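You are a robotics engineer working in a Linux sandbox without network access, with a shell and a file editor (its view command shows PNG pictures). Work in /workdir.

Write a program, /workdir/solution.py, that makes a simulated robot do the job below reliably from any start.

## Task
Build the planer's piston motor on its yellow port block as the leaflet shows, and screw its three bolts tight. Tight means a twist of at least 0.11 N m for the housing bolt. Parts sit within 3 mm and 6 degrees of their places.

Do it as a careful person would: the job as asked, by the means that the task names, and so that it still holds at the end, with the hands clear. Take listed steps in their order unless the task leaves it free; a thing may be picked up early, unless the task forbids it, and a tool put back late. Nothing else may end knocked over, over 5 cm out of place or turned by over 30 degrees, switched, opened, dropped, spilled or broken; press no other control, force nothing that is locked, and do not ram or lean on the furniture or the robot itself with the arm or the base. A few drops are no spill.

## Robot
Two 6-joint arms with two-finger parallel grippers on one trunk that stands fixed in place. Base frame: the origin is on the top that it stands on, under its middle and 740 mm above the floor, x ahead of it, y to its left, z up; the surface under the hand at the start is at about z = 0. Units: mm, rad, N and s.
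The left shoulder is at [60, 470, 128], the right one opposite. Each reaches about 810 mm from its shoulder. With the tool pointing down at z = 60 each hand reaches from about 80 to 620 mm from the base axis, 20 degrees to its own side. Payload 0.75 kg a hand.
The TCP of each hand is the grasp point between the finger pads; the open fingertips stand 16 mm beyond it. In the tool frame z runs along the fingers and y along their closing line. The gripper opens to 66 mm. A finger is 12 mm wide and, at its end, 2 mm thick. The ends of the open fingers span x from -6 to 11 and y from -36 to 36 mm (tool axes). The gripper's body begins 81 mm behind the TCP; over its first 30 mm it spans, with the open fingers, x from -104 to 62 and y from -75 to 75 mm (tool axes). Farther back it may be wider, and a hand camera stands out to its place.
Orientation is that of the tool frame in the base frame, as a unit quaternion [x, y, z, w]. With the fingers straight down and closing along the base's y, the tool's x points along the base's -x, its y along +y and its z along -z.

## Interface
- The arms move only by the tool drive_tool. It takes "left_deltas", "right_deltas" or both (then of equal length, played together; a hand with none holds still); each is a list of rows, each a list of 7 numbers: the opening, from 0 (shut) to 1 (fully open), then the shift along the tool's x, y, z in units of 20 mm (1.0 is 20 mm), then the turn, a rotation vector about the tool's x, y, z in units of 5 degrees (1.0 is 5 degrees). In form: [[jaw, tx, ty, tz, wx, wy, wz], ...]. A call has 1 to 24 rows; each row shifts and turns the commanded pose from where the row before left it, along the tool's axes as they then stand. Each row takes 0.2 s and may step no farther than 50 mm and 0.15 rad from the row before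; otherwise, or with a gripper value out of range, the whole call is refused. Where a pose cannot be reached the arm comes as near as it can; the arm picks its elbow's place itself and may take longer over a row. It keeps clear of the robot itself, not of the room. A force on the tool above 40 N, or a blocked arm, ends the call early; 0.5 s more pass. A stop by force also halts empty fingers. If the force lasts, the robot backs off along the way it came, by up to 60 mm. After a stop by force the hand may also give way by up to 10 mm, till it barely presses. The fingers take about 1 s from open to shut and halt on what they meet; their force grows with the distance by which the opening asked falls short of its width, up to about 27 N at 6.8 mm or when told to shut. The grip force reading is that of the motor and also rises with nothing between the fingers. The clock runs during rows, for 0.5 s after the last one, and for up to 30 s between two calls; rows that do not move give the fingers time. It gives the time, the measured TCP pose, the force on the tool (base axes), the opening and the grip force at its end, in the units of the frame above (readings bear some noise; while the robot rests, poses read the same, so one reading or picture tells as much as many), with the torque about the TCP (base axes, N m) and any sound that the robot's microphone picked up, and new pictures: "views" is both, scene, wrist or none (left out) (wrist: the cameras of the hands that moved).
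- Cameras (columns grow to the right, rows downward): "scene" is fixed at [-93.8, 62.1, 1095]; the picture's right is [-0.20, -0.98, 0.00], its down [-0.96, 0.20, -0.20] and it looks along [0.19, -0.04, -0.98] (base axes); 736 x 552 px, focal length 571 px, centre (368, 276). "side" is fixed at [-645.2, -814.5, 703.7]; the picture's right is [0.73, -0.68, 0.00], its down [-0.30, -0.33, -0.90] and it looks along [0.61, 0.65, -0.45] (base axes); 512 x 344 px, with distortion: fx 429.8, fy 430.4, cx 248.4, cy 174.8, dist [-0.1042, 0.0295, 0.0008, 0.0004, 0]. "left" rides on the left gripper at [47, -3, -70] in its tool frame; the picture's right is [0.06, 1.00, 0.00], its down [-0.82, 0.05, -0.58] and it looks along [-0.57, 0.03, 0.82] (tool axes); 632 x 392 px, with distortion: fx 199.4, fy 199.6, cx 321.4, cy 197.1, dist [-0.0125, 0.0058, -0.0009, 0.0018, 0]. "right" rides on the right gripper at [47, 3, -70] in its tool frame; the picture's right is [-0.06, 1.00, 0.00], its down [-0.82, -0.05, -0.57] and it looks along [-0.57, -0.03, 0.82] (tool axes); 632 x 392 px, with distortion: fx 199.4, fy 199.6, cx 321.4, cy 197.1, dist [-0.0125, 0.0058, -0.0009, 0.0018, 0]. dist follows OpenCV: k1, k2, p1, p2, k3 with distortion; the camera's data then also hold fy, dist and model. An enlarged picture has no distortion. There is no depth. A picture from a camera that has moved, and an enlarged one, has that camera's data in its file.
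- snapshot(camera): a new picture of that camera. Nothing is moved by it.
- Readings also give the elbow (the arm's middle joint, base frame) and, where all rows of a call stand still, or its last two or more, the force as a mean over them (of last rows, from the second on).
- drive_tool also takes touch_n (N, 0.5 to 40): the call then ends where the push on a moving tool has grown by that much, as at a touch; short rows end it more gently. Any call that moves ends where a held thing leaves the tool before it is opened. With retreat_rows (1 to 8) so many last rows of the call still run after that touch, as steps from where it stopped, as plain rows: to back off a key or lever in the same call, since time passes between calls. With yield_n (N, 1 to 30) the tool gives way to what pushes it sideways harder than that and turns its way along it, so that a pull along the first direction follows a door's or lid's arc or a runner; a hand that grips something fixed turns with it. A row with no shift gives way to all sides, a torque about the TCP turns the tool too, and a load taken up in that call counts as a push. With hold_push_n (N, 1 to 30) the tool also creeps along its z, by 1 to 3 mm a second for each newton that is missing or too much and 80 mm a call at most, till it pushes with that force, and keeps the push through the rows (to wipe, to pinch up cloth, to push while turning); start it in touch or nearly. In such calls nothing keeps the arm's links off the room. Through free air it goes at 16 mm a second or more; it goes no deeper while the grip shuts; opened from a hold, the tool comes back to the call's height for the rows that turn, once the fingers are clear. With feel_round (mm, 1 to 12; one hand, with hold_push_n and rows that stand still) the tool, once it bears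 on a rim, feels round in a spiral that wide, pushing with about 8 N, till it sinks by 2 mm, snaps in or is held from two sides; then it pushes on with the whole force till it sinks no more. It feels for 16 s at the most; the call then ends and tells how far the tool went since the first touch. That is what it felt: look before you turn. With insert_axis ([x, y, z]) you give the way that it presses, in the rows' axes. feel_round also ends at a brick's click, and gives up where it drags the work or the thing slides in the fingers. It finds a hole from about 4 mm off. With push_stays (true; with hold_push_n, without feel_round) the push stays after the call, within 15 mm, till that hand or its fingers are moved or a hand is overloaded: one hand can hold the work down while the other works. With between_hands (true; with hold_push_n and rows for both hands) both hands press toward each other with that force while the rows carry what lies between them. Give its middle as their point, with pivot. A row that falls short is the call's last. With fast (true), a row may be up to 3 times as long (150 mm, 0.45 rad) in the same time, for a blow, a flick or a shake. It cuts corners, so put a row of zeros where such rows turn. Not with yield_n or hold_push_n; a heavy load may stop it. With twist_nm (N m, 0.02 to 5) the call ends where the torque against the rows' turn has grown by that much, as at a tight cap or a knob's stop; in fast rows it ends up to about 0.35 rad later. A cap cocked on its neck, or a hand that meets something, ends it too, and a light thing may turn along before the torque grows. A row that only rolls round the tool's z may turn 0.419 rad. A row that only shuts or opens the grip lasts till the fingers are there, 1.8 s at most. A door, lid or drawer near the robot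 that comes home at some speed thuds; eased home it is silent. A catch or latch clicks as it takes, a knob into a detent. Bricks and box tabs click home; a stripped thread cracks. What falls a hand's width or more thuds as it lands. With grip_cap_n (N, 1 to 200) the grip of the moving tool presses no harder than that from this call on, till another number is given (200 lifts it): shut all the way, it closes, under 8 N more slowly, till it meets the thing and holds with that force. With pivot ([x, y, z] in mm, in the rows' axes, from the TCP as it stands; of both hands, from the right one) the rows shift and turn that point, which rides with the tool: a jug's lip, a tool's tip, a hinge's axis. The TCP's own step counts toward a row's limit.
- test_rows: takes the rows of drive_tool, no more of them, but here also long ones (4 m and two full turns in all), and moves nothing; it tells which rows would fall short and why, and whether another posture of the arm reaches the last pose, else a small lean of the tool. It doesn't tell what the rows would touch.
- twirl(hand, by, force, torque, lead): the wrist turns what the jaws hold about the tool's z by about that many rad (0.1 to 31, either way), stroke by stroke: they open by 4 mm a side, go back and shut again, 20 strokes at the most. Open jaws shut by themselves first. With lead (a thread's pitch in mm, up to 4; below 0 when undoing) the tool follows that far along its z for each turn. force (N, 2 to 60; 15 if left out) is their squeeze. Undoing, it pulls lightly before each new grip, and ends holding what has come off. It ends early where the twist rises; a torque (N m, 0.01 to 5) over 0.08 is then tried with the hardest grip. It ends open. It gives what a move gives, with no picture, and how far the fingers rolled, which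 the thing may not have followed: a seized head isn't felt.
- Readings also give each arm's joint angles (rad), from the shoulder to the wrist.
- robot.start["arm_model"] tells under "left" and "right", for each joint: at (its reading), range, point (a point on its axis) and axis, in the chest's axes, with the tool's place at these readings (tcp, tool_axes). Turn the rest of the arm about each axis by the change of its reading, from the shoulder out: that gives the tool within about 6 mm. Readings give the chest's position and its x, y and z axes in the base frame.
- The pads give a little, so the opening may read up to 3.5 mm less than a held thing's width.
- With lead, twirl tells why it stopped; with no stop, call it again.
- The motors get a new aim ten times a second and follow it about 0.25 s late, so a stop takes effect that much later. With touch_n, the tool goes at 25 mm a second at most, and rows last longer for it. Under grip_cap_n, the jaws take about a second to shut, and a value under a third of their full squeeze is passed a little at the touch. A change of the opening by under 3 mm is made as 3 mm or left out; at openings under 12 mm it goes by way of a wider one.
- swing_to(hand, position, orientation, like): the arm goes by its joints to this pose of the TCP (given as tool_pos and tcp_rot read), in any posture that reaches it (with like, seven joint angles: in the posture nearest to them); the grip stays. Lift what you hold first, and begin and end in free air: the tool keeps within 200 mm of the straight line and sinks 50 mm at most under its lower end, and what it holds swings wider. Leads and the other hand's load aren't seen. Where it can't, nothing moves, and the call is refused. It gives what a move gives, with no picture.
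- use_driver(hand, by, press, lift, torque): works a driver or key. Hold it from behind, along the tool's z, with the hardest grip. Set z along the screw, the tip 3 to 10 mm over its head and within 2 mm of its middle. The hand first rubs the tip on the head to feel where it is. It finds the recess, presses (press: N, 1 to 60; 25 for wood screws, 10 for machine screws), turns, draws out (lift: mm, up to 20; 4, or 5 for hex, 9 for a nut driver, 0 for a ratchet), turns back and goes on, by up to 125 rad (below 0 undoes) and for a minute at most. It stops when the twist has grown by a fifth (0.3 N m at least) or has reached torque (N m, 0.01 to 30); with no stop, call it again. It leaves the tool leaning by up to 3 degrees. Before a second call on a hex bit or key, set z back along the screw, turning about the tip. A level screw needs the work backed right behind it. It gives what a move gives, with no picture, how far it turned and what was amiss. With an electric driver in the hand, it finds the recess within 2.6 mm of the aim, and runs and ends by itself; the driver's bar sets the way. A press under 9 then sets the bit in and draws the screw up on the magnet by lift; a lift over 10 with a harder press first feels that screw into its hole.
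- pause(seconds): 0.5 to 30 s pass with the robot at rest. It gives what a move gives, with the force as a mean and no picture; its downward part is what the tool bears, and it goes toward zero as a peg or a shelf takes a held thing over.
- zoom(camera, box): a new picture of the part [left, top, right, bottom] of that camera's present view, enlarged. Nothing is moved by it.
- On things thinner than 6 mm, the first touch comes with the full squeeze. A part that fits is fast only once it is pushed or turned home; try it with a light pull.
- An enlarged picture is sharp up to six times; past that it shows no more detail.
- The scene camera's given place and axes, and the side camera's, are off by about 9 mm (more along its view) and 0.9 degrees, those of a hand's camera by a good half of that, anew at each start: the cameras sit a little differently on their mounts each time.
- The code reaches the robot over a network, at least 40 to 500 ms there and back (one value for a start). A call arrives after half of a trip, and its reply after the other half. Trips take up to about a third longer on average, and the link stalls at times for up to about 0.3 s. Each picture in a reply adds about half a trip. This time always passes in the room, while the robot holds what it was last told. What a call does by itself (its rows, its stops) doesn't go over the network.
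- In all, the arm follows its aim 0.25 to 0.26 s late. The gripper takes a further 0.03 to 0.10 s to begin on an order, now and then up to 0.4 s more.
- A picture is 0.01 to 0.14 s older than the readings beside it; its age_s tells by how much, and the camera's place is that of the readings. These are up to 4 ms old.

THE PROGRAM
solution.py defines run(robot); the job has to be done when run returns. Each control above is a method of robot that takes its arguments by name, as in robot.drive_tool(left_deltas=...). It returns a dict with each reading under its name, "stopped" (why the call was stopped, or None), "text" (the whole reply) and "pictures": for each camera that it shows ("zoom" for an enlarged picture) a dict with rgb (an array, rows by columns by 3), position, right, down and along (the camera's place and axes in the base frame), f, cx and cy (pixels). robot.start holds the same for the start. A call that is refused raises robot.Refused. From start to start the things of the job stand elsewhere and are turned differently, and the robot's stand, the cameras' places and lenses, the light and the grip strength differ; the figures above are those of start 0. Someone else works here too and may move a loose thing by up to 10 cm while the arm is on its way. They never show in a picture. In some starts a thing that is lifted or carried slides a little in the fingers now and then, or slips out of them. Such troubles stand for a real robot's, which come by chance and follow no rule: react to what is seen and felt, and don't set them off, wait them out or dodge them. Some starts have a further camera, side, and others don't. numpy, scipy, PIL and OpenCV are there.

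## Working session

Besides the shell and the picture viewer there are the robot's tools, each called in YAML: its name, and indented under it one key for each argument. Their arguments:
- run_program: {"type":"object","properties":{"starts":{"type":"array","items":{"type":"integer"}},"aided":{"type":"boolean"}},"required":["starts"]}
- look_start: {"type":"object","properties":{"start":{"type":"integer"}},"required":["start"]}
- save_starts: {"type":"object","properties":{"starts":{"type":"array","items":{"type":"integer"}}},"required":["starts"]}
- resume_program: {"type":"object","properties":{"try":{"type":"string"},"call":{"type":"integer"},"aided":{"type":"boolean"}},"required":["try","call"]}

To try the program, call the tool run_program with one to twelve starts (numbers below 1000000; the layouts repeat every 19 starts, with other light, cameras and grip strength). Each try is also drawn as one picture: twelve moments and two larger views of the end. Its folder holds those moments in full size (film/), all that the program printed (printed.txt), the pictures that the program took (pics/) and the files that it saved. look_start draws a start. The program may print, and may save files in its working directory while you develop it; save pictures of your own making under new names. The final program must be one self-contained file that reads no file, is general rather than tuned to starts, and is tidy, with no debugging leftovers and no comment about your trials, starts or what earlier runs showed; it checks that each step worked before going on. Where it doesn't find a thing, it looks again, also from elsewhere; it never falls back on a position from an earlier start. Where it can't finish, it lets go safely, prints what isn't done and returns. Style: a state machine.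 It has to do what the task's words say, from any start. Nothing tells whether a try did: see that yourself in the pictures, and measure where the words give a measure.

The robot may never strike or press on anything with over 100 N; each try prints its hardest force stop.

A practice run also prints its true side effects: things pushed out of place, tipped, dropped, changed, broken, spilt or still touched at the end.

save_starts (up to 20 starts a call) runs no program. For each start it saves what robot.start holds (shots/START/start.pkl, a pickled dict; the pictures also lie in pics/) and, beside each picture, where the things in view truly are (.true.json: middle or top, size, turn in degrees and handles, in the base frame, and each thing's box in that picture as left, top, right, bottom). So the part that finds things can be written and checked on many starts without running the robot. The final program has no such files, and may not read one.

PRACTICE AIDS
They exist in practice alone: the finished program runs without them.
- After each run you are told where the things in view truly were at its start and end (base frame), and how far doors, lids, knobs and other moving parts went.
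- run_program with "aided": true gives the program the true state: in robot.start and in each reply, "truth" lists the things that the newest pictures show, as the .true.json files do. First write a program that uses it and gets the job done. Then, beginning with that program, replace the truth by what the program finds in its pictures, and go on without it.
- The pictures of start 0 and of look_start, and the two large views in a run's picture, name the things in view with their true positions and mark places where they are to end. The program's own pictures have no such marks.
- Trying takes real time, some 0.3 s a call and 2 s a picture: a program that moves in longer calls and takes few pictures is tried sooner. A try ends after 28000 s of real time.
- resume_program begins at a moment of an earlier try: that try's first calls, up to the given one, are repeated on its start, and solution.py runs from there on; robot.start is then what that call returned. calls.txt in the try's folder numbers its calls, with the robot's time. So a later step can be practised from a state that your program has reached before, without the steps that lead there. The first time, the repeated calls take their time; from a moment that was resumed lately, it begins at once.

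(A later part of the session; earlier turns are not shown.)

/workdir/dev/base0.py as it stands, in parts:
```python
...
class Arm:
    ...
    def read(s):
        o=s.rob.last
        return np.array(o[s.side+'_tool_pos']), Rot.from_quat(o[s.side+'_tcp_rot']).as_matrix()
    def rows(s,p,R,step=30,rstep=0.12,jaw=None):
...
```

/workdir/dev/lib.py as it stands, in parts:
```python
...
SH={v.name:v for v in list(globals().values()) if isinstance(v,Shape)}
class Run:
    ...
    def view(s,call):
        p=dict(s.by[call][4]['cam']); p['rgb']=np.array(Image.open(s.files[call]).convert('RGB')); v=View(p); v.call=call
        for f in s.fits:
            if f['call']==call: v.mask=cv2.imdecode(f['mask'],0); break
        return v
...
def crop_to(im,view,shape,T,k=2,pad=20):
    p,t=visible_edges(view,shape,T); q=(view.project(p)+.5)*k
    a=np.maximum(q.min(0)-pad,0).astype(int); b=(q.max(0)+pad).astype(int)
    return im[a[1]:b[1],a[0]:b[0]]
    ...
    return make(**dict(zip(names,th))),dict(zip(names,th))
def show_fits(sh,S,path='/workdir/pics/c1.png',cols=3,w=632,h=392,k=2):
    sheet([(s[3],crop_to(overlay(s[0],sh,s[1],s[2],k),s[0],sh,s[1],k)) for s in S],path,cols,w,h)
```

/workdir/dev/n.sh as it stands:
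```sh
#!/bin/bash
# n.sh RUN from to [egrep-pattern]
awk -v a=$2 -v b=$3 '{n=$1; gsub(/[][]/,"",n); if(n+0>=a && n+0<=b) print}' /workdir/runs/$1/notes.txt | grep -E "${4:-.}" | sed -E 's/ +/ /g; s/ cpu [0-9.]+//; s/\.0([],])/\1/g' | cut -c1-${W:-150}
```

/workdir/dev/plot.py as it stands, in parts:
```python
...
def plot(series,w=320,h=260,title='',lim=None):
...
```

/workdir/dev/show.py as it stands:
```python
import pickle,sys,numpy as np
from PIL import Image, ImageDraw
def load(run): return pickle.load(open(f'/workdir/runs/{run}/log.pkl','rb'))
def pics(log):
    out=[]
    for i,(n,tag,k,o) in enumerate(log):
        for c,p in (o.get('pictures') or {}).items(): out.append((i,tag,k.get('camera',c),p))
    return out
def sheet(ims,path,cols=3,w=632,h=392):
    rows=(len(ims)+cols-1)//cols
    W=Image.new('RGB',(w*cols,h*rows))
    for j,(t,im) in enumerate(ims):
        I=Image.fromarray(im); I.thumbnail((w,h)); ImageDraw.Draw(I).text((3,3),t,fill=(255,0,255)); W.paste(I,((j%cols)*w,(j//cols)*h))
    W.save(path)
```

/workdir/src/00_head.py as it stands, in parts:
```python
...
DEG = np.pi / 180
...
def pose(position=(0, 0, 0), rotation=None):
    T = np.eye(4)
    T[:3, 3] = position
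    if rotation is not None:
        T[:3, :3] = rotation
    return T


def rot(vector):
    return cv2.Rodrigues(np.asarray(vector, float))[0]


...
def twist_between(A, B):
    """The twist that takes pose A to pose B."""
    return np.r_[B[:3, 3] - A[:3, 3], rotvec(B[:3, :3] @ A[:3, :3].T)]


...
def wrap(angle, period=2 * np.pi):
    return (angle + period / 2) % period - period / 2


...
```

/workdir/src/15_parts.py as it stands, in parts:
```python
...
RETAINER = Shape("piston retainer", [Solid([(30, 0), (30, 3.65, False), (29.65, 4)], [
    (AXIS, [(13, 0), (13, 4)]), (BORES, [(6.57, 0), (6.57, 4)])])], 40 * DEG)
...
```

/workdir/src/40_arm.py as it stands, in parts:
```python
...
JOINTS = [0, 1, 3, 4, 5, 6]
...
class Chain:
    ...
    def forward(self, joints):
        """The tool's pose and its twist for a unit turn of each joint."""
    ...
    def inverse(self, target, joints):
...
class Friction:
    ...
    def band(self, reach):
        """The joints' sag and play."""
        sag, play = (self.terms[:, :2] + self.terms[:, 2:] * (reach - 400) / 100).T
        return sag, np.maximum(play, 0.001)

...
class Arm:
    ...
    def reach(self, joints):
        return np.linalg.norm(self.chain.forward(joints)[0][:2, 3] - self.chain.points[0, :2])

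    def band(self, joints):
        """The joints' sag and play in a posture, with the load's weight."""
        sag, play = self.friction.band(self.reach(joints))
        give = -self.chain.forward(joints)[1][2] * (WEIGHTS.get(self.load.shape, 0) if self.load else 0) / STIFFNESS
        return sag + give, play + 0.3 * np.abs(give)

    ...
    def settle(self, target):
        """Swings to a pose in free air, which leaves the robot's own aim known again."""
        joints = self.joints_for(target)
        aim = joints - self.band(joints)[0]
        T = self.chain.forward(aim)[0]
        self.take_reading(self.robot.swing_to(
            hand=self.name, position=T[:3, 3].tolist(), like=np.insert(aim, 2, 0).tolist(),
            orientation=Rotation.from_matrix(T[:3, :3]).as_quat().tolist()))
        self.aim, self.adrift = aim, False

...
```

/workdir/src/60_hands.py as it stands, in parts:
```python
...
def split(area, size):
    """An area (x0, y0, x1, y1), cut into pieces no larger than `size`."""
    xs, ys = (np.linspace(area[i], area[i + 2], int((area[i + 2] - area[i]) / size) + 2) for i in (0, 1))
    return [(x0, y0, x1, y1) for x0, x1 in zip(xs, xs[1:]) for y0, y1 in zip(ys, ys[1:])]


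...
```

```bash
cd /workdir; dev/n.sh 027_start28 1012 1036 | grep -v "fit port\|fit motor" | head -50; python3 - <<'E'
import pickle,numpy as np
L,F=pickle.load(open('runs/027_start28/log.pkl','rb'))
for c,n,t,k,r in L:
    if 1018<=c<=1035 and n!='zoom':
        print(c,n,r.get('right_tool_pos'),r.get('right_grip_width'),r.get('right_joint angles'),r.get('right_force'),(r.get('stopped') or '')[:150], (r.get('text') or '')[-0:0])
E
```

```text
[1012] mv r n 1 dq [ 0 0 -10 3 4 0] mm [0.6 2.3 4.3] tcp [185.3 45.1 151.9] 
[1013] mv r n 1 dq [ 0 0 14 0 -1 0] mm [-0.2 -0.7 1.1] tcp [184.6 42.1 148.7] 
[1014] mv r n 1 dq [ 0 0 4 0 -7 0] mm [ 0. -0.2 -0.1] tcp [184.8 42.7 147.4] 
[1017] drive_tool STOPPED stopped in row 9 (right hand): the torque grew by the amount asked; the commanded pose is now the measured one
[1017] roll 5.25 q -1.12 twist -0.19 w 12.0 STOP
[1018] roll 0.07 q -1.09 twist 0.19 w 12.0 
[1019] roll 0.07 q -1.02 twist 0.33 w 12.0 
[1020] roll 0.07 q -0.95 twist 0.28 w 12.4 
[1023] mv r n 2 dq [ 0 2 -44 0 42 0] mm [ -1.1 -10.8 -3.4] tcp [182.7 27. 153.5] contact
[1025] fit housing bolt f 665 sup 0.54 mer 0.54 d [ 0.14 0.19 -0.06] [-0.29 -0.05 -0.3 ] chi 0.5
[1025] h tighten z125 [ -1.05 -1.55 -88.79] F [2.2, 9.1, 1.6]
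[1025] STATE tighten housing bolt 0 t=1916
[1026] mv r n 16 dq [ -49 -216 264 18 -68 -1364] mm [ -4.6 -19.4 -12. ] tcp [181.4 -56.7 159.6] 
[1027] mv r n 4 dq [ 1 53 -97 2 27 -6] mm [-10.3 -18.5 -15.6] tcp [175.5 -55.6 148.7] 
[1028] fit housing bolt f 627 sup 0.49 mer 0.45 d [-0.91 -0.64 -1.1 ] [-0.38 -0.17 4.27] chi 3.1
[1029] mv r n 1 dq [ -1 22 -83 -24 19 -37] mm [ -8.4 -18.3 -15.9] tcp [176.8 -55.9 147.3] 
[1030] mv r n 1 dq [ -6 27 -97 -5 27 0] mm [ -9.3 -19.8 -19.6] tcp [176. -57.4 143.3] 
[1031] mv r n 1 dq [ -7 23 -105 -5 30 0] mm [ -7.9 -19.2 -17.5] tcp [177.2 -57.3 145.6] 
[1032] mv r n 1 dq [ -4 24 -99 -5 24 0] mm [ -7.5 -20.7 -17.1] tcp [177.7 -58.6 145.8] 
[1033] mv r n 1 dq [ -5 28 -104 0 25 0] mm [ -8.4 -18.1 -16.7] tcp [177. -56.1 146.5] 
[1034] mv r n 1 dq [ -6 27 -100 -3 30 0] mm [ -8.1 -18.6 -16.3] tcp [177. -56.6 146.7] 
[1035] mv r n 1 dq [ -7 29 -101 0 30 0] mm [ -8.1 -18.4 -15.6] tcp [177. -56.4 147.5] 
[1036] mv r n 5 dq [ -5 38 -79 -4 2 -6] mm [ -9.9 -18.7 -15. ] tcp [175.3 -55.9 138.3] 
1018 drive_tool [191.4, 41.4, 135.2] 12.0 [1.351, 0.681, 0.0, 0.857, -0.084, 1.641, -1.086] [-0.4, -1.1, -4.8]  
1019 drive_tool [191.2, 41.6, 135.2] 12.0 [1.351, 0.681, 0.0, 0.857, -0.084, 1.639, -1.023] [0.9, 3.5, 2.3]  
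1020 drive_tool [191.3, 41.6, 135.3] 12.4 [1.351, 0.681, 0.0, 0.855, -0.084, 1.641, -0.955] [-0.8, -6.3, -8.2]  
1021 drive_tool [191.3, 40.9, 135.0] 12.4 [1.349, 0.642, 0.0, 0.925, -0.08, 1.576, -0.969] [8.1, 32.2, 1.8]  
1022 drive_tool [191.2, 34.4, 134.8] 23.6 [1.347, 0.637, 0.0, 0.932, -0.08, 1.6, -0.97] [3.7, 11.2, 0.2]  
1023 drive_tool [190.2, 24.2, 143.6] 23.2 [1.346, 0.593, 0.0, 0.979, -0.086, 1.6, -0.962] [1.4, 9.3, 2.1]  
1024 swing_to [188.0, 13.5, 138.6] 23.2 [1.346, 0.569, 0.0, 1.04, -0.087, 1.593, -0.956] [2.2, 9.1, 1.6]  
1026 drive_tool [190.2, -58.4, 152.3] 23.4 [1.297, 0.302, 0.0, 1.421, -0.07, 1.475, -2.314] [0.1, -1.1, -0.9]  
1027 drive_tool [184.3, -57.5, 141.3] 23.2 [1.307, 0.325, 0.0, 1.426, -0.061, 1.475, -2.321] [-4.9, -1.0, -2.7]  
1029 drive_tool [185.3, -60.1, 139.6] 23.4 [1.311, 0.318, 0.0, 1.442, -0.079, 1.466, -2.358] [-3.0, -1.9, -3.2]  
1030 drive_tool [184.5, -61.7, 135.6] 23.2 [1.312, 0.321, 0.0, 1.45, -0.079, 1.463, -2.358] [-3.0, 1.0, -3.6]  
1031 drive_tool [185.8, -61.5, 137.9] 23.2 [1.309, 0.319, 0.0, 1.443, -0.079, 1.47, -2.358] [-2.3, -1.0, -1.4]  
1032 drive_tool [186.2, -62.8, 138.3] 23.0 [1.309, 0.316, 0.0, 1.449, -0.086, 1.468, -2.353] [-2.4, -3.8, -3.1]  
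1033 drive_tool [185.5, -60.3, 138.8] 23.2 [1.311, 0.318, 0.0, 1.445, -0.082, 1.463, -2.351] [-3.6, 0.3, -0.3]  
1034 drive_tool [185.6, -60.7, 139.1] 23.4 [1.312, 0.316, 0.0, 1.447, -0.084, 1.463, -2.349] [-2.2, 2.2, -0.9]  
1035 drive_tool [185.6, -60.5, 139.8] 23.2 [1.311, 0.314, 0.0, 1.447, -0.08, 1.463, -2.354] [-2.3, 1.3, -0.7]  
```

```bash
cd /workdir; python3 - <<'E'
import pickle,numpy as np
np.set_printoptions(linewidth=200,suppress=True,precision=2)
L,F=pickle.load(open('runs/027_start28/log.pkl','rb'))
for c,n,t,k,r in L:
    if 1006<=c<=1024 and n!='zoom':
        rows=np.array(k.get('right_deltas',[[0]*7]))
        print(c,n,r.get('right_tool_pos'),r.get('right_force'),len(rows),rows[:,1:4].sum(0)*20,rows[:,4:].sum(0)*5,k.get('position'))
E
dev/n.sh 027_start28 780 1012 "mv r" | awk '{gsub(/[][]/," "); m=0; for(i=13;i<=15;i++){v=$i<0?-$i:$i; if(v>m)m=v}; if(m>4) print}' | head -30; ls runs/027_start28/*.pkl | tail -12
```

```text
1006 drive_tool [190.8, 41.2, 147.9] [0.4, 0.0, -1.7] 24 [ 0.01  0.79 -2.33] [   0.15   -0.11 -149.92] None
1007 drive_tool [191.2, 41.9, 150.8] [-1.9, -7.6, -3.0] 4 [ 2.16 -0.52 10.76] [-0.64 -0.99 -5.88] None
1009 drive_tool [192.1, 41.6, 153.2] [-1.3, -9.4, -3.8] 5 [-0.52  0.8   0.13] [-0.22 -0.14  0.01] None
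1010 drive_tool [192.5, 40.4, 149.0] [-1.3, -5.9, -2.6] 5 [-0.68  0.22  1.63] [-0.11 -0.2  -0.03] None
1011 drive_tool [192.2, 38.6, 134.4] [-1.1, -7.5, -2.8] 7 [-1.22 -0.35 12.99] [-0.06 -0.08 -0.07] None
1012 drive_tool [192.4, 42.1, 141.4] [0.3, 1.9, 2.3] 5 [ 0.21 -0.5  -0.41] [0.16 0.06 0.  ] None
1013 drive_tool [191.7, 39.0, 138.3] [-2.8, -9.2, -2.9] 5 [-1.15  0.48  1.59] [-0.17 -0.31 -0.03] None
1014 drive_tool [191.9, 39.5, 137.0] [-0.4, -2.8, -0.8] 5 [ 0.12 -0.11  0.5 ] [ 0.02  0.04 -0.01] None
1015 drive_tool [191.7, 39.6, 136.9] [-0.9, -0.3, 3.4] 1 [0. 0. 0.] [0. 0. 0.] None
1016 drive_tool [192.0, 39.4, 137.0] [-0.3, -0.3, 15.6] 3 [-3.35 -0.52 24.04] [-1.54 -2.71 -0.41] None
1017 drive_tool [191.4, 41.3, 135.2] [0.6, 1.2, 2.6] 22 [0. 0. 0.] [  0.     0.   300.86] None
1018 drive_tool [191.4, 41.4, 135.2] [-0.4, -1.1, -4.8] 1 [0. 0. 0.] [0.   0.   4.01] None
1019 drive_tool [191.2, 41.6, 135.2] [0.9, 3.5, 2.3] 1 [0. 0. 0.] [0.   0.   4.01] None
1020 drive_tool [191.3, 41.6, 135.3] [-0.8, -6.3, -8.2] 1 [0. 0. 0.] [0.   0.   4.01] None
1021 drive_tool [191.3, 40.9, 135.0] [8.1, 32.2, 1.8] 1 [ 8.44  7.44 -8.81] [ 0.99 -0.6  -2.16] None
1022 drive_tool [191.2, 34.4, 134.8] [3.7, 11.2, 0.2] 1 [0. 0. 0.] [0. 0. 0.] None
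1023 drive_tool [190.2, 24.2, 143.6] [1.4, 9.3, 2.1] 6 [  5.45   5.93 -10.63] [ 0.31 -0.23  0.03] None
1024 swing_to [188.0, 13.5, 138.6] [2.2, 9.1, 1.6] 1 [0 0 0] [0 0 0] [188.79324015587486, 11.828495586508893, 161.05109233279012]
 784  mv r n 2 dq   0 2 -44 0 42 0  mm  -1. 0. -0.3  tcp  256.4 1.9 165.1  contact
 787  mv r n 48 dq   -1 -5 12 2 -15 -5244  mm  -0.8 -1. -1.1  tcp  255.7 1.5 163.1  
 789  mv r n 1 dq  -6 0 0 8 -6 0  mm  -0.1 1.4 1.6  tcp  256.3 3.9 164.6  
 790  mv r n 1 dq   0 0 6 -3 0 0  mm  -0.3 -0.5 0.3  tcp  256. 2.3 163.1  
 791  mv r n 2 dq   -1 -1 34 1 -34 -12  mm  -0.6 -0.3 0.5  tcp  255.7 2.3 153.8  
 797  mv r n 2 dq   0 2 -43 0 41 0  mm  -0.6 -0.3 -0.1  tcp  255.6 1.2 164.7  contact
 800  mv r n 48 dq   0 -3 11 -1 -18 -5239  mm  -0.9 -2. 2.1  tcp  255.3 0.5 164.9  
 802  mv r n 1 dq   0 0 10 0 -16 0  mm  -0.2 0.3 1.   tcp  255.6 2.5 162.6  
 803  mv r n 3 dq   -1 9 20 0 -19 -16  mm  -0.8 -1.2 -0.7  tcp  255.2 1.4 151.3  
 804  mv r n 1 dq   0 0 0 -2 -7 0  mm  -0.4 -0.6 1.1  tcp  255.6 1.9 152.4  
 810  mv r n 2 dq   0 2 -43 0 41 0  mm  -0.8 0. -1.4  tcp  254.9 1.8 161.8  contact
 813  mv r n 48 dq   -1 3 -3 -1 -2 -5244  mm  -0.8 0.2 -1.3  tcp  255.3 2.7 160.3  
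 815  mv r n 2 dq   -1 -1 33 0 -33 -3  mm  -0.7 -1.4 -1.5  tcp  255. 1.1 149.3  
 816  mv r n 1 dq   0 0 -3 0 -3 0  mm  -0.3 0.3 -0.9  tcp  255.3 2.6 149.5  
 822  mv r n 2 dq   0 1 -41 0 41 0  mm  -0.3 0.2 -0.2  tcp  254.8 1.4 160.3  contact
 825  mv r n 48 dq   0 4 -6 -2 0 -5241  mm  -1.4 -0.6 -0.5  tcp  254.3 1.9 159.9  
 827  mv r n 1 dq   0 0 0 -4 -2 0  mm  -0.9 -0. -0.2  tcp  254.5 2.4 159.3  
 828  mv r n 1 dq   0 0 0 -4 -2 0  mm  -0.7 -0. 0.3  tcp  254.6 2.3 159.6  
 829  mv r n 2 dq   -2 3 28 0 -29 -3  mm  -2. -1.2 -2.6  tcp  253.4 1.3 147.1  
 830  mv r n 1 dq   0 0 -7 -6 0 0  mm  -0.7 0.2 0.2  tcp  254.4 2.3 149.4  
 831  mv r n 1 dq  -4 0 0 5 -2 0  mm  -0.7 -0. 0.1  tcp  254.8 2.2 149.6  
 837  mv r n 2 dq   0 1 -41 0 40 0  mm  -0.7 -0.6 -2.2  tcp  255.8 1.6 158.1  contact
 840  mv r n 48 dq   0 7 -15 3 12 -5243  mm  -0.7 0.1 0.1  tcp  254.8 2.5 159.4  
 842  mv r n 1 dq   0 0 5 -4 -6 0  mm  -1.3 -0.5 -4.1  tcp  254. 1.9 154.2  
 843  mv r n 1 dq   0 0 -14 -5 9 0  mm  -0.4 -0.1 0.2  tcp  254.9 2.2 158.6  
 844  mv r n 2 dq   0 7 20 -2 -22 -9  mm   0.3 -0.5 3.9  tcp  255.8 1.9 152.6  
 845  mv r n 1 dq   0 0 14 3 -15 0  mm   0.6 -0.1 0.6  tcp  256. 2.1 148.9  
 851  mv r n 2 dq   0 1 -41 0 40 0  mm  -0.9 -1.3 -2.4  tcp  255.4 0.9 156.9  contact
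 854  mv r n 48 dq   1 7 -16 0 9 -5238  mm  -1. -0.9 -2.   tcp  254.5 1.7 156.3  
 856  mv r n 1 dq   0 0 0 -3 -5 0  mm  0.9 1.4 1.   tcp  256.3 3.7 157.4  
runs/027_start28/state_0712_trouble2.pkl
runs/027_start28/state_0732_check1.pkl
runs/027_start28/state_0744_fetch1.pkl
runs/027_start28/state_0768_check0.pkl
runs/027_start28/state_0890_tighten0.pkl
runs/027_start28/state_1025_tighten0.pkl
runs/027_start28/state_1063_trouble0.pkl
runs/027_start28/state_1087_trouble0.pkl
runs/027_start28/state_1121_trouble0.pkl
runs/027_start28/state_1162_trouble0.pkl
runs/027_start28/state_1203_trouble0.pkl
runs/027_start28/state_1353_tighten0.pkl
```

```bash
cd /workdir; cat >> dev/lib.py <<'E'
class _U(pickle.Unpickler):
    def persistent_load(s,i):
        if i[0] in('robot','none'): return None
        if i[0]=='class': return globals()[i[1]]
        return SH[i[1]]
def state(path): return _U(open(path,'rb')).load()
E
cd dev; python3 - <<'E'
from lib import *
for f in sorted(glob.glob('/workdir/runs/027_start28/state_*'))[-16::1]:
    j=state(f); a=j.arms[1]; print(f[-24:],'reach %.0f'%a.reach(a.joints),'sag',a.friction.band(a.reach(a.joints))[0]*1000,'play',a.friction.band(a.reach(a.joints))[1]*1000,'gr',a.friction.terms[:3,2:].ravel()*1000)
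for r in sorted(glob.glob('/workdir/runs/027_start3[1-5]')):
    f=sorted(glob.glob(r+'/state_*'))[-1]
    j=state(f); a=j.arms[1]; print(f[-24:],'reach %.0f'%a.reach(a.joints),'sag',a.friction.band(a.reach(a.joints))[0]*1000,'play',a.friction.band(a.reach(a.joints))[1]*1000,'gr',a.friction.terms[:3,2:].ravel()*1000)
E
cd ..; dev/n.sh 027_start28 890 1023 "mv r" | awk '{gsub(/[][]/," "); print $1,$5,$7,$8,$9,"|",$14,$15,$16}' | tr '\n' ';' | cut -c1-3500
```

```text
28/state_0640_check3.pkl reach 294 sag [ -6.42   4.39  25.24   1.56 -16.22  -4.92] play [ 1.   13.39  5.36  1.83  3.21  2.24] gr [-0.32  0.    3.78  3.26  2.86 -0.5 ]
28/state_0652_fetch3.pkl reach 323 sag [ -7.25   5.59  23.9    2.71 -13.83  -6.99] play [ 1.38 14.38  6.55  1.92  3.75  2.78] gr [-0.3   0.    3.78  3.26  2.81 -0.63]
28/state_0675_check2.pkl reach 517 sag [ -5.48   1.94  52.49   3.92 -23.61  -5.69] play [ 1.25 19.17  3.43  1.87  3.09  3.39] gr [-0.22  0.    3.64  3.28  2.94 -0.63]
28/state_0687_fetch2.pkl reach 290 sag [ -7.03  -1.09  27.74   3.76 -17.58  -6.07] play [ 1.   10.62  7.84  1.84  4.66  3.49] gr [-0.18  0.    3.51  3.29  3.2  -0.7 ]
/state_0712_trouble2.pkl reach 528 sag [ -5.85   2.03  62.1   -0.54 -31.28  -2.3 ] play [ 1.   20.04  8.74  1.92  3.81  3.85] gr [-0.13  0.    3.44  3.39  3.28 -0.7 ]
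28/state_0732_check1.pkl reach 530 sag [ -2.92   0.07  57.44   0.6  -27.67  -0.7 ] play [ 1.29 21.31 10.33  1.76  4.43  3.78] gr [-0.07  0.    3.43  3.45  3.28 -0.69]
28/state_0744_fetch1.pkl reach 259 sag [-11.     1.28  32.15   4.54 -15.73  -9.21] play [ 2.37 11.   15.35  1.58  4.53  4.31] gr [ 0.08  0.    3.12  3.41  3.56 -0.79]
28/state_0768_check0.pkl reach 453 sag [ -4.97   4.68  41.94   0.88 -19.8   -3.42] play [ 3.15 17.99 12.85  2.03  4.36  5.62] gr [ 0.17  0.    3.05  3.45  3.65 -0.79]
/state_0890_tighten0.pkl reach 529 sag [ -2.42 -22.79 104.97   6.45 -56.16  -0.89] play [ 3.09 19.9   9.26  2.38  6.29  5.97] gr [ 0.18  0.    2.97  3.38  3.75 -0.85]
/state_1025_tighten0.pkl reach 500 sag [  1.21  72.84 -99.82   3.84  44.71  -8.72] play [ 2.38 27.6  11.16  1.3   5.8   5.04] gr [ 0.2   0.    2.97  3.39  3.75 -0.85]
/state_1063_trouble0.pkl reach 427 sag [  0.71  62.73 -88.86   3.64  35.08  -7.1 ] play [ 2.29 28.44 10.21  1.36  4.6   5.57] gr [ 0.2   0.    2.98  3.39  3.75 -0.85]
/state_1087_trouble0.pkl reach 418 sag [  0.9   53.72 -75.59   1.79  25.28  -4.1 ] play [ 2.26 29.47  8.78  1.6   3.51  6.14] gr [ 0.2   0.    2.98  3.39  3.75 -0.85]
/state_1121_trouble0.pkl reach 423 sag [ -0.32  45.99 -62.3    0.37  17.22  -3.33] play [ 2.01 30.57  7.29  1.33  2.64  6.27] gr [ 0.21  0.    2.98  3.39  3.75 -0.85]
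/state_1162_trouble0.pkl reach 438 sag [  0.34  39.84 -49.12   0.24  12.61  -3.16] play [ 1.9  31.8   5.77  1.35  2.19  6.29] gr [ 0.21  0.    2.98  3.39  3.75 -0.85]
/state_1203_trouble0.pkl reach 437 sag [  0.34  37.08 -37.46   0.37   9.3   -3.29] play [ 1.9  32.    4.49  1.33  1.86  6.27] gr [ 0.21  0.    2.98  3.39  3.75 -0.85]
/state_1353_tighten0.pkl reach 448 sag [-0.39 32.59  3.52  0.43  1.87 -5.75] play [ 3.52 27.38  8.48  2.23  1.74  4.77] gr [ 0.2   0.    2.99  3.4   3.74 -0.85]
/state_1059_tighten0.pkl reach 458 sag [ 5.41 16.1   5.89  6.12  5.9   9.77] play [ 4.23 16.01  6.56  2.36  3.16  5.11] gr [ 0.18  0.    5.7   3.01  0.17 -0.3 ]
/state_1035_tighten0.pkl reach 456 sag [ -8.81   8.62   8.11   5.07  15.14 -14.4 ] play [ 5.56 18.82  6.46  1.88  2.82  3.45] gr [ 0.67  0.    5.16  2.78  1.81 -0.23]
/state_1105_tighten0.pkl reach 437 sag [ -5.    35.53  -7.66   3.65  -1.83 -12.24] play [ 4.79 18.12  6.09  2.91  3.83  4.45] gr [ 0.41  0.    5.07  3.22  3.25 -0.25]
/state_1023_tighten0.pkl reach 463 sag [-6.04 11.34  4.97  6.77 10.26 -1.45] play [ 3.91 16.84  5.94  2.05  4.    1.09] gr [ 0.39  0.    4.63  3.41  3.14 -0.37]
/state_1030_tighten0.pkl reach 457 sag [-10.36  19.26  -0.1    3.97   6.35 -15.86] play [ 5.18 15.21  5.82  3.3   2.38  4.27] gr [ 1.18  0.    5.09  3.26  0.98 -0.04]
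891 18 155 12 116 | -0.5 4.6 1.4;892 3 -5 -55 128 | 2.1 5.3 0.1;894 1 -6 -52 101 | 1.3 5.2 1.8;895 1 -2 -28 56 | 0.5 4.6 4.3;896 1 -1 -22 55 | 0.6 3.2 7.2;897 1 0 0 24 | 0.7 2.5 8.7;898 1 0 0 30 | -0. 2.1 4.;899 1 0 0 14 | 0.5 1.3 3.4;900 1 0 0 12 | 0.5 0.2 1.7;901 3 -1 -12 58 | 0.6 1. -0.3;902 1 0 0 0 | -0.5 -1.9 -1.3;903 1 0 0 -4 | 1.5 2.5 4.1;904 1 0 0 14 | 0.3 -0.4 2.9;905 1 0 0 10 | 0.2 -1.2 -2.1;906 1 0 0 -7 | 0.3 1.2 0.1;907 1 0 0 0 | 0.3 0.4 0.2;913 2 0 7 -53 | 0.3 1.3 -4.8;916 48 -2 -22 23 | 0.1 2.3 0.8;918 1 0 -20 40 | -0.1 2.1 -3.6;919 1 0 0 -12 | -0.1 1.4 2.8;920 1 0 0 9 | 0.5 0.1 1.7;921 3 -1 -15 65 | -0.7 -0.6 -2.1;922 1 0 0 -5 | 0.8 1.8 4.6;923 1 0 0 15 | -1. -0.8 -2.2;924 1 0 0 -7 | 0.9 -0.4 3.2;925 1 0 0 10 | -0.2 -0.6 -1.9;926 1 0 0 -7 | -0.3 -0.4 0.7;932 2 0 6 -51 | -0.6 0. -6.7;935 48 -2 -22 13 | -1.2 2.3 1.3;937 1 -1 -16 36 | -0.3 1.7 -0.7;938 1 0 0 0 | -0.4 -1.5 1.2;939 1 0 0 0 | -0.2 -0. -1.9;940 2 -3 -14 52 | -1.3 2. -2.7;941 1 0 0 -7 | -0.2 0.4 4.;942 1 0 0 14 | -0.5 -0.2 -0.2;948 2 0 7 -52 | -0.1 1.1 -2.7;951 48 -1 -35 56 | 0.6 1.4 -1.4;953 1 0 0 0 | -0.2 -0.1 0.3;954 2 0 -14 56 | -0.2 1.9 -2.8;955 1 0 0 -8 | 0.6 1.3 2.5;956 1 0 0 9 | 0.4 0.6 1.;962 2 0 6 -52 | -0.7 -0.1 -6.;965 48 -2 -26 27 | 0.3 0.6 0.4;967 3 2 -10 54 | 0.1 1.1 -1.6;968 1 0 0 -4 | -0.1 0.1 -0.;974 2 0 6 -51 | -0.1 0.6 -4.8;977 48 1 -27 33 | -0.3 2.2 3.3;979 1 0 0 15 | 0.2 0.9 4.1;980 1 0 0 14 | 0.6 -0.6 0.7;981 3 0 -12 56 | 0.4 1.2 -3.2;982 1 0 0 -9 | 0. 0.2 -0.6;988 2 0 6 -51 | 0.1 0.9 -5.8;991 48 2 -39 46 | -0.2 2.2 -2.5;993 1 -1 -16 24 | 1.7 2. -1.5;994 1 0 -3 0 | -0.6 -1.2 -1.5;995 1 0 -3 0 | -1.2 -0.2 -2.7;996 1 0 -5 0 | -0.3 -0.8 1.5;997 3 1 -11 57 | -0.2 0.6 1.7;998 1 0 0 7 | 0.2 -0.6 -0.8;1004 2 0 5 -49 | -0.1 1.6 -4.7;1007 48 2 -23 24 | -0.4 2. 2.6;1009 1 0 0 12 | 0.4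 1.5 6.;1010 1 0 0 20 | 0.8 0.4 1.8;1011 3 1 -9 55 | 0.4 -1.1 -3.3;1012 1 0 0 -10 | 0.6 2.3 4.3;1013 1 0 0 14 | -0.2 -0.7 1.1;1014 1 0 0 4 | 0. -0.2 -0.1;1023 2 0 2 -44 | -1.1 -10.8 -3.4;
```

```bash
cd /workdir/dev; cat > t_drift.py <<'E'
from lib import *
import matplotlib; matplotlib.use('Agg'); import matplotlib.pyplot as plt
runs=sys.argv[1:]
fig,ax=plt.subplots(len(runs),2,figsize=(16,3*len(runs)),squeeze=False)
for k,name in enumerate(runs):
    L,F=pickle.load(open('/workdir/runs/%s/log.pkl'%name,'rb')); side='right'; C=None; out=[]; resets=[]
    for c,n,t,a,r in L:
        if n=='swing_to' and a['hand']==side: C=pose(a['position'],Rotation.from_quat(a['orientation']).as_matrix()); resets.append(c)
        elif n=='drive_tool' and side+'_deltas' in a and C is not None:
            for row in a[side+'_deltas']: C=C@pose(20*np.array(row[1:4]),rot(np.array(row[4:])*5*DEG))
        else: continue
        M=pose(r[side+'_tool_pos'],Rotation.from_quat(r[side+'_tcp_rot']).as_matrix())
        if r.get('stopped'): C=M; resets.append(c)
        out.append([c,*twist_between(C,M)])
    out=np.array(out)
    ax[k,0].plot(out[:,0],out[:,1:4],'.',ms=2); ax[k,1].plot(out[:,0],out[:,4:]*1000,'.',ms=2); ax[k,0].set_title(name)
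    for c in resets: ax[k,0].axvline(c,c='k',lw=.4); ax[k,1].axvline(c,c='k',lw=.4)
    ax[k,0].grid(); ax[k,1].grid()
plt.tight_layout(); plt.savefig('/workdir/pics/c1.png',dpi=90)
E
python3 t_drift.py 027_start28 027_start32 027_start34 || echo nomatplotlib
```

```text
nomatplotlibTraceback (most recent call last):
  File "/workdir/dev/t_drift.py", line 2, in <module>
    import matplotlib; matplotlib.use('Agg'); import matplotlib.pyplot as plt
    ^^^^^^^^^^^^^^^^^
ModuleNotFoundError: No module named 'matplotlib'
```

```bash
cd /workdir/dev; cat plot.py; sed -i '/matplotlib/d; /^fig,ax/d; /ax\[k/d; /plt\./d' t_drift.py; cat >> t_drift.py <<'E'
    print(name,'resets',resets)
    for lo in range(0,int(out[-1,0]),50):
        m=(out[:,0]>=lo)&(out[:,0]<lo+50)
        if m.sum()>3: print('  ',lo,m.sum(),np.round(np.median(out[m,1:4],0),1),np.round(np.median(out[m,4:],0)*1000))
E
python3 t_drift.py 027_start28 027_start34
```

```text
import numpy as np, cv2
def plot(series,w=320,h=260,title='',lim=None):
    im=np.full((h,w,3),255,'u1'); X=np.concatenate([s[0] for s in series]);Y=np.concatenate([s[1] for s in series])
    x0,x1,y0,y1=lim or (X.min(),X.max()+1e-9,Y.min(),Y.max()+1e-9)
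    f=lambda x,y:(int(30+(x-x0)/(x1-x0)*(w-40)),int(h-20-(y-y0)/(y1-y0)*(h-40)))
    if y0<0<y1: cv2.line(im,f(x0,0),f(x1,0),(200,200,200))
    if x0<0<x1: cv2.line(im,f(0,y0),f(0,y1),(200,200,200))
    cols=[(200,0,0),(0,0,200),(0,150,0),(200,120,0),(150,0,150),(0,150,150)]*9
    for s,c in zip(series,cols):
        P=[f(*p) for p in zip(s[0],s[1])]
        if len(s)<3:
            for a,b in zip(P,P[1:]): cv2.line(im,a,b,c,1,cv2.LINE_AA)
        for a in P: cv2.circle(im,a,2,c,-1)
    for t,p in ((title,(60,12)),('%.1f'%y1,(0,22)),('%.1f'%y0,(0,h-22)),('%.1f'%x0,(25,h-4)),('%.1f'%x1,(w-45,h-4))): cv2.putText(im,t,p,0,.4,(0,0,0))
    return im
027_start28 resets [3, 882, 889, 1017, 1024, 1066, 1087, 1090, 1121, 1124, 1165, 1206, 1231, 1271, 1278, 1307, 1345, 1352]
   0 12 [-0.5 -0.8 -6. ] [-15.  10.  -1.]
   150 7 [-0.6 -3.1 -3.9] [-14.   0.   0.]
   200 36 [ -0.2  -1.6 -14.6] [-28.  10.  -3.]
   250 37 [ -0.1  -1.1 -15.7] [-29.   7.  -3.]
   300 37 [ -0.   -2.  -14.4] [-26.   7.  -1.]
   350 38 [ -0.2  -2.1 -14.1] [-26.   8.  -2.]
   400 36 [ -0.1  -3.7 -14. ] [-24.   9.  -2.]
   450 39 [  0.5  -3.  -15.4] [-27.  10.   0.]
   500 42 [  0.4  -2.8 -16.9] [-29.  11.   0.]
   550 5 [  0.2  -3.5 -14.3] [-26.  11.   0.]
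   600 4 [-1.2 -4.9 -8.7] [-15.  13.   1.]
   650 40 [  0.4  -3.3 -15.8] [-24.  11.   0.]
   700 42 [ -0.1  -2.7 -17.4] [-27.   8.   0.]
   750 46 [  0.2  -4.1 -15.2] [-25.   9.  -1.]
   800 46 [ -2.   -6.5 -14.6] [-25.  10.  -1.]
   850 46 [ -2.6  -8.1 -16.3] [-22.   8.   2.]
   900 48 [ -0.3   1.5 -13.7] [-29.   6.   1.]
   950 46 [  0.1   6.6 -13.8] [-29.   5.   4.]
   1000 47 [ -0.8   0.  -16.9] [-45.  12.  11.]
   1050 48 [ -6.9  -1.2 -18.4] [-50.  27.  12.]
   1100 49 [-0.1  0.2  3.4] [ 3. -2. -1.]
   1150 49 [ -0.7  -1.  -14. ] [-33.   9.   1.]
   1200 48 [ -0.6   0.4 -13.6] [-30.   9.   3.]
   1250 48 [  0.5  -0.3 -13.5] [-33.   7.   1.]
   1300 47 [  0.   -0.7 -13.3] [-37.   8.   5.]
   1350 5 [-0.3 -0.8 -7.2] [-7. 12.  5.]
027_start34 resets [3, 763, 770, 895, 902, 1015, 1022]
   0 12 [-0.4 -0.2 -5.9] [-18.   9.   1.]
   100 5 [-0.2 -2.6 -6.2] [-21.   6.   1.]
   150 37 [ -0.7  -0.9 -15. ] [-31.  11.   1.]
   200 37 [-0.9 -2.9 -7.1] [-21.   7.  -0.]
   250 37 [ -0.4  -2.4 -14.6] [-29.   6.   3.]
   300 37 [  0.2  -3.2 -13.3] [-27.   6.  -0.]
   350 35 [  0.   -3.4 -11.8] [-27.   6.  -1.]
   400 39 [  0.5  -1.6 -13.3] [-26.   7.  -1.]
   450 16 [  0.8  -1.9 -15. ] [-29.   8.   1.]
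   550 33 [  0.1  -2.3 -12.7] [-26.  11.   1.]
   600 41 [  0.7  -0.7 -13.1] [-29.   6.  -1.]
   650 45 [  1.7  -2.4 -14.2] [-29.   9.  -2.]
   700 47 [  3.5  -5.4 -14.2] [-30.   8.  -5.]
   750 46 [  0.6  -0.9 -12.4] [-27.   6.  -3.]
   800 47 [  0.3  -1.5 -17.8] [-31.   7.  -1.]
   850 47 [  1.   -3.1 -14.7] [-31.   4.  -2.]
   900 45 [ 0.4  0.2 -9.4] [-25.   7.  -3.]
   950 47 [ 0.5 -1.4 -7.6] [-25.   8.  -6.]
   1000 24 [ 1.3 -2.  -5.8] [-14.   6.  -4.]
```

```bash
cd /workdir; dev/n.sh 027_start28 700 713 | grep -v "fit port\|fit motor" | head -40; cat runs/027_start34/printed.txt | tail -5;  dev/n.sh 027_start34 655 1030 "truth housing bolt|h tighten" | tail -8
```

```text
[700] mv r n 1 dq [ 0 0 -8 -1 5 12] mm [-0.5 -0.6 -0.3] tcp [184.2 42.1 239.5] 
[701] mv r n 1 dq [ 0 0 0 -2 -4 -5] mm [ 0.3 0.9 -2.2] tcp [185. 43.7 237.4] 
[702] mv r n 1 dq [ 0 0 -8 0 11 -6] mm [-0. -1. -2.1] tcp [184.7 41.7 237.7] 
[703] mv r n 1 dq [ 0 0 -6 0 0 0] mm [-0.6 -1.2 -1. ] tcp [184.3 41.3 238.7] 
[704] mv r n 1 dq [ 0 0 0 -1 -8 0] mm [ 0.3 -1.2 1. ] tcp [185.1 41.5 240. ] 
[705] mv r n 1 dq [ 0 0 0 3 -5 0] mm [ 0.4 -0.6 0.2] tcp [185.2 42. 240.3] 
[706] mv r n 1 dq [ 0 0 0 3 -2 0] mm [ 0.2 -0.7 -1.2] tcp [185. 41.7 239.2] 
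[707] mv r n 3 dq [ -5 -18 61 11 -50 -7] mm [-2.5 0.5 2.7] tcp [183. 42.3 233.5] contact
[707] h enter z124 [-2.69 1.31 -3.71] F [0.4, 3.3, 1.2]
[707] h sink z42 [-3.33 1.27 78.29] F [0.4, 3.3, 1.2]
[708] mv r n 3 dq [ -5 -4 47 -3 -36 -4] mm [-2.1 0.8 1.4] tcp [184. 42.6 222.5] contact
[708] h sink z42 [-1.98 1.1 67.23] F [-0.4, 0.1, -1]
[709] mv r n 3 dq [ -5 -7 58 2 -47 -6] mm [-2.3 1.1 2.7] tcp [183.8 42.9 211.3] contact
[709] h sink z42 [-2.51 1.59 56.11] F [0.1, 2.4, -0.6]
[710] mv r n 4 dq [ -4 -6 60 -3 -50 -2] mm [-1.4 1.5 2.7] tcp [184.8 43.3 198.9] contact
[710] h sink z42 [-0.91 2.31 43.65] F [2, 5.9, 2.1]
[711] mv r n 4 dq [ -4 -2 53 3 -42 -2] mm [-2.2 1.6 3.3] tcp [183.9 43.4 187.1] contact
[711] h sink z42 [-2.32 2.19 31.84] F [-0.4, -1.9, -2]
[712] mv r n 4 dq [ -4 -1 53 -2 -47 -1] mm [-2.1 2.6 6.7] tcp [184.1 44.4 178. ] contact
[712] h sink z42 [-2.03 3.66 22.76] F [-1.1, -2.3, -1.5]
[712] TROUBLE fit housing bolt 2 Trouble('the housing bolt is held up')
[712] STATE recover housing bolt 2 t=1262
[713] mv r n 10 dq [ 0 70 -387 -1 316 18] mm [-0.7 -1.9 3.4] tcp [183.3 42.5 260.6] contact
[713] STATE fit housing bolt 2 t=1265
The motor is built and its bolts are tight.
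calls 1025 wall 2631 cpu 190
[771] h tighten z125 [ -0.42 -0.12 -90.99] F [-3, -6.9, -2.9]
[903] h tighten z125 [ -1.05 -0.57 -88.77] F [-2.1, -8.4, -2.6]
[1023] h tighten z124 [ -0.76 -0.31 -88.34] F [-0.5, -4.8, -2.3]
```

```bash
cd /workdir/dev; cat > t_drift2.py <<'E'
from lib import *
name=sys.argv[1]
L,F=pickle.load(open('/workdir/runs/%s/log.pkl'%name,'rb')); side='right'; C=None
cps={int(os.path.basename(f).split('_')[1]):f for f in glob.glob('/workdir/runs/%s/state_*'%name)}
for c,n,t,a,r in L:
    if n=='swing_to' and a['hand']==side: C=pose(a['position'],Rotation.from_quat(a['orientation']).as_matrix())
    elif n=='drive_tool' and side+'_deltas' in a and C is not None:
        for row in a[side+'_deltas']: C=C@pose(20*np.array(row[1:4]),rot(np.array(row[4:])*5*DEG))
    if n!='zoom':
        M=pose(r[side+'_tool_pos'],Rotation.from_quat(r[side+'_tcp_rot']).as_matrix())
        if r.get('stopped'): C=M
    if c in cps and c>200 and 'fetch' not in cps[c]:
        arm=state(cps[c]).arms[1]; d=twist_between(C,arm.chain.forward(arm.aim)[0]); e=twist_between(M,arm.chain.forward(arm.joints)[0])
        print(c,d[:3],d[3:]*1000,'| model',e[:3],e[3:]*1000,'| sag',np.round(arm.friction.terms[:,0]*1000))
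E
python3 t_drift2.py 027_start28 | head -18;  python3 t_drift2.py 027_start32
```

```text
215 [ 0. -0.  0.] [ 0. -0. -0.] | model [-0.01  0.04 -0.01] [ 2.34 -0.75 -1.13] | sag [-1. 15. 16.  1. -4.  2.]
244 [ 0. -0.  0.] [ 0.  0. -0.] | model [-0.03 -0.02  0.  ] [ 1.9  -0.22 -0.39] | sag [-0. 15. 13.  1. -3.  4.]
269 [ 0. -0.  0.] [ 0. -0. -0.] | model [-0.01  0.04 -0.  ] [-0.59  0.2  -0.86] | sag [ 0. 17. 11. -0. -4.  5.]
307 [ 0. -0.  0.] [0. 0. 0.] | model [-0.03  0.03 -0.03] [ 0.8   0.03 -2.63] | sag [ 0. 17. 15.  2. -7.  3.]
340 [ 0. -0.  0.] [0. 0. 0.] | model [-0.   -0.01 -0.  ] [ 0.32 -0.15 -1.39] | sag [-1. 16. 15.  0. -8.  2.]
367 [ 0. -0.  0.] [0. 0. 0.] | model [ 0.    0.02 -0.01] [-0.1  -0.21 -1.6 ] | sag [-1. 16. 15.  1. -7.  2.]
399 [ 0. -0.  0.] [0. 0. 0.] | model [-0.01 -0.01 -0.03] [-0.35 -0.13  0.61] | sag [-1. 16. 17.  0. -8.  1.]
427 [ 0. -0.  0.] [0. 0. 0.] | model [-0.02 -0.03 -0.01] [ 3.1   0.25 -1.08] | sag [ -3.  14.  23.   2. -12.  -0.]
460 [ 0. -0.  0.] [0. 0. 0.] | model [-0.01 -0.08  0.01] [0.81 0.16 0.27] | sag [ -3.   9.  30.   2. -16.   1.]
554 [ 0. -0.  0.] [-0.  0.  0.] | model [-0.04 -0.05 -0.01] [ 0.49 -0.5  -0.8 ] | sag [ -3.   2.  34.   1. -19.  -1.]
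590 [ 0. -0.  0.] [-0.  0.  0.] | model [ 0.58  0.12 -1.11] [0.3  7.24 0.3 ] | sag [ -7.   8.  28.   2. -17.  -5.]
640 [ 0. -0.  0.] [-0.  0.  0.] | model [ 0.98  0.12 -1.51] [-1.7   7.26  0.33] | sag [ -7.   8.  28.   2. -17.  -5.]
675 [ 0. -0.  0.] [-0.  0.  0.] | model [-0.02  0.04 -0.01] [ 1.9   0.58 -0.12] | sag [ -5.  -2.  49.   4. -23.  -6.]
712 [ 0. -0.  0.] [-0.  0.  0.] | model [-0.   -0.04 -0.  ] [3.01 0.48 1.01] | sag [ -6.  -2.  58.  -1. -30.  -2.]
732 [ 0. -0.  0.] [-0.  0.  0.] | model [-0.01 -0.06  0.01] [ 1.33 -1.83 -0.96] | sag [ -3.  -4.  53.   1. -26.  -1.]
768 [ 0. -0.  0.] [-0.  0.  0.] | model [-0.01 -0.01 -0.01] [0.72 1.25 0.53] | sag [ -5.   3.  40.   1. -19.  -4.]
890 [0. 0. 0.] [-0.  0.  0.] | model [-0.03 -0.01  0.01] [ 1.05 -0.89 -0.46] | sag [ -3. -27. 100.   7. -55.  -1.]
1025 [0. 0. 0.] [-0. -0.  0.] | model [-0.01 -0.05  0.  ] [ 1.3  -0.49 -0.08] | sag [   1.   70. -104.    4.   46.   -9.]
206 [-0.  0. -0.] [-0.  0.  0.] | model [0.01 0.02 0.  ] [-0.3  -0.17  2.38] | sag [-2. 14.  9. -2. -0. -5.]
233 [-0.  0. -0.] [-0. -0.  0.] | model [-0.02 -0.02 -0.  ] [-0.21 -0.61  2.18] | sag [-2. 14.  9.  0.  0. -3.]
260 [-0. -0. -0.] [-0. -0.  0.] | model [-0.01 -0.02 -0.01] [ 1.18  0.35 -0.99] | sag [-1. 15. 10. -1.  1. -1.]
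290 [-0. -0. -0.] [-0. -0.  0.] | model [-0.01  0.01 -0.  ] [-0.66 -0.4   0.36] | sag [ 0. 16.  7. -1.  2. -3.]
316 [-0. -0. -0.] [-0. -0.  0.] | model [ 0.01 -0.01 -0.  ] [0.58 0.17 0.49] | sag [ 0. 17.  7.  1.  2. -4.]
343 [-0. -0. -0.] [-0.  0.  0.] | model [ 0.03 -0.   -0.01] [1.93 0.32 0.8 ] | sag [-1. 14. 10. -0. -1. -5.]
375 [-0. -0. -0.] [-0.  0.  0.] | model [ 0.01  0.04 -0.04] [ 0.63  0.29 -0.05] | sag [-0. 17.  5.  1.  4. -5.]
400 [-0. -0. -0.] [-0.  0.  0.] | model [ 0.01  0.01 -0.  ] [ 1.6  -0.98 -0.81] | sag [-4. 18.  8.  2.  2. -8.]
450 [-0. -0. -0.] [-0. -0.  0.] | model [ 0.02  0.   -0.  ] [1.19 0.98 1.18] | sag [-3. 12. 12.  1. -2. -9.]
486 [-0. -0. -0.] [-0. -0.  0.] | model [-0.06 -0.27 -1.73] [-0.13  2.35 -0.83] | sag [-3. 18.  6.  1. -0. -8.]
490 [-0. -0. -0.] [-0. -0.  0.] | model [-0.06 -0.27 -1.73] [-0.13  2.35 -0.83] | sag [-3. 18.  6.  1. -0. -8.]
556 [-0. -0. -0.] [-0. -0.  0.] | model [ 0.04 -0.27 -1.93] [-2.1   2.35  1.2 ] | sag [-3. 18.  6.  1. -0. -8.]
587 [-0. -0. -0.] [-0. -0.  0.] | model [ 0.01 -0.03 -0.03] [ 1.17 -0.47  2.15] | sag [ -5.  15.   8.   3.   1. -11.]
615 [-0. -0. -0.] [ 0. -0.  0.] | model [ 0.01 -0.01 -0.01] [ 1.55 -1.48  1.85] | sag [ -5.  11.  17.   5.  -3. -11.]
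626 [-0.05 -0.    0.03] [ 0.62 -1.05 -0.16] | model [-0.05 -0.    0.03] [ 0.62 -1.05 -0.16] | sag [-10.  16.   7.   5.   2. -15.]
664 [-0.  0.  0.] [-0.  0.  0.] | model [ 0.01  0.01 -0.02] [0.6  2.03 0.07] | sag [-0. 18.  9.  1. -5. -4.]
793 [0. 0. 0.] [-0. -0.  0.] | model [-0.01  0.   -0.  ] [-0.37 -1.22 -0.34] | sag [-18.   6.  35.   3. -11. -20.]
911 [0. 0. 0.] [-0.  0. -0.] | model [ 0.01 -0.04  0.  ] [2.51 0.37 0.82] | sag [-8. 14. 22.  3. -8. -7.]
1035 [0. 0. 0.] [-0.  0.  0.] | model [ 0.01  0.02 -0.  ] [0.96 0.1  0.44] | sag [ -9.   6.   7.   5.  16. -15.]
```

```bash
cd /workdir/dev; cat > t_drift3.py <<'E'
from lib import *
for name in sys.argv[1:]:
  L,F=pickle.load(open('/workdir/runs/%s/log.pkl'%name,'rb')); side='right'
  arm=state(sorted(glob.glob('/workdir/runs/%s/state_*'%name))[-1]).arms[1]
  for dec in (9,3,2):
    C=None; out=[]
    for c,n,t,a,r in L:
        if n=='swing_to' and a['hand']==side: C=pose(a['position'],Rotation.from_quat(a['orientation']).as_matrix())
        elif n=='drive_tool' and side+'_deltas' in a and C is not None:
            for row in np.round(a[side+'_deltas'],dec): C=C@pose(20*np.array(row[1:4]),rot(np.array(row[4:])*5*DEG))
        else: continue
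        M=pose(r[side+'_tool_pos'],Rotation.from_quat(r[side+'_tcp_rot']).as_matrix())
        if r.get('stopped'): C=M
        q=np.array(r[side+'_joint angles'])[JOINTS]
        try: d=q-arm.chain.inverse(C,q)
        except Trouble: continue
        d[5]=wrap(d[5]); out.append([c,*d*1000])
    out=np.array(out); med=np.array([np.median(out[(out[:,0]>=lo)&(out[:,0]<lo+100),1:],0) for lo in range(150,1000,100)])
    print(name,dec,'base',np.round(med[:,0]),'elbow',np.round(med[:,2]),'roll',np.round(med[:,5]))
E
python3 t_drift3.py 027_start28 027_start32 027_start35
```

```text
027_start28 9 base [-0. -0. -2. -3. -7. -2. -2.  1.  3.] elbow [ 13.  16.  20.  38.  25.  52.  52.   8. -49.] roll [ 3.  3.  1. -1. -8. -4.  1.  2. -5.]
027_start28 3 base [-1. -1. -2. -2. -8. -2. -3.  1.  3.] elbow [ 14.  16.  20.  39.  25.  51.  51.   9. -46.] roll [  2.  -0.  -1.  -3. -12.  -5.  -3.  -0.  -7.]
027_start28 2 base [ 8. 11. 10.  9.  9.  9.  9.  1.  1.] elbow [21. 48. 54. 86. 41. 62. 91. 10. 32.] roll [ 1. 12. 15. 14.  8. 13.  4.  0. -4.]
027_start32 9 base [-2.  0. -3.  2. -5. -6. -3. -6. -7.] elbow [ 9.  9.  9. -2. 10. 12.  9.  9. 11.] roll [-3. -3. -8. -3. -9. -8. -2. -5. -9.]
027_start32 3 base [-1.  0. -2.  3. -4. -5. -3. -5. -7.] elbow [ 8.  9.  8. -2. 10. 12. 10.  9. 11.] roll [ -3.  -3.  -7.  -3.  -8.  -6.  -2.  -4. -12.]
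027_start32 2 base [-1.  2.  1. -4. -2. -6. -0. -1. -1.] elbow [  3.   1.  -1. -17.   1.  21.   9.  29.   2.] roll [ -1.   3.  -6. -19. -14.  -5.  -0. -12. -22.]
027_start35 9 base [-4. -5. -3.  3. -4. -3. -3. -6. -6.] elbow [ 7.  9. 10. 14. 12. 27.  4.  1.  2.] roll [ -6.  -7.  -5.  -4.  -7.  -6.  -4. -10. -11.]
027_start35 3 base [-4. -5. -2.  3. -4. -3. -3. -6. -6.] elbow [ 6.  7.  8. 10.  8. 22.  4. -1.  0.] roll [ -7.  -7.  -5.  -4.  -7.  -5.  -4. -15.  -9.]
027_start35 2 base [-4. -5.  3.  8. -3. -1. -1.  2. 10.] elbow [ 9.  0.  3. -4. -9. 17. 26. 65. -7.] roll [ -7. -10.  -5.  -7. -10. -12.  -6.  -8.  -5.]
```

```bash
cd /workdir/dev; python3 - <<'E'
from lib import *
r=Run('027_start30'); ims=[]
for c in (125,151,141,119):
    v=r.view(c); f=[f for f in r.fits if f['call']==c and 'retainer' in f['shape']][0]
    im=cv2.resize(v.rgb,None,fx=3,fy=3,interpolation=cv2.INTER_CUBIC); im=(255*(im/255.)**0.6).astype('u1')
    ims.append((str(c),crop_to(im,v,RETAINER,f['T'],3,10)))
sheet(ims,'/workdir/pics/c1.png',2,800,640)
E
```

```text
(no output)
```

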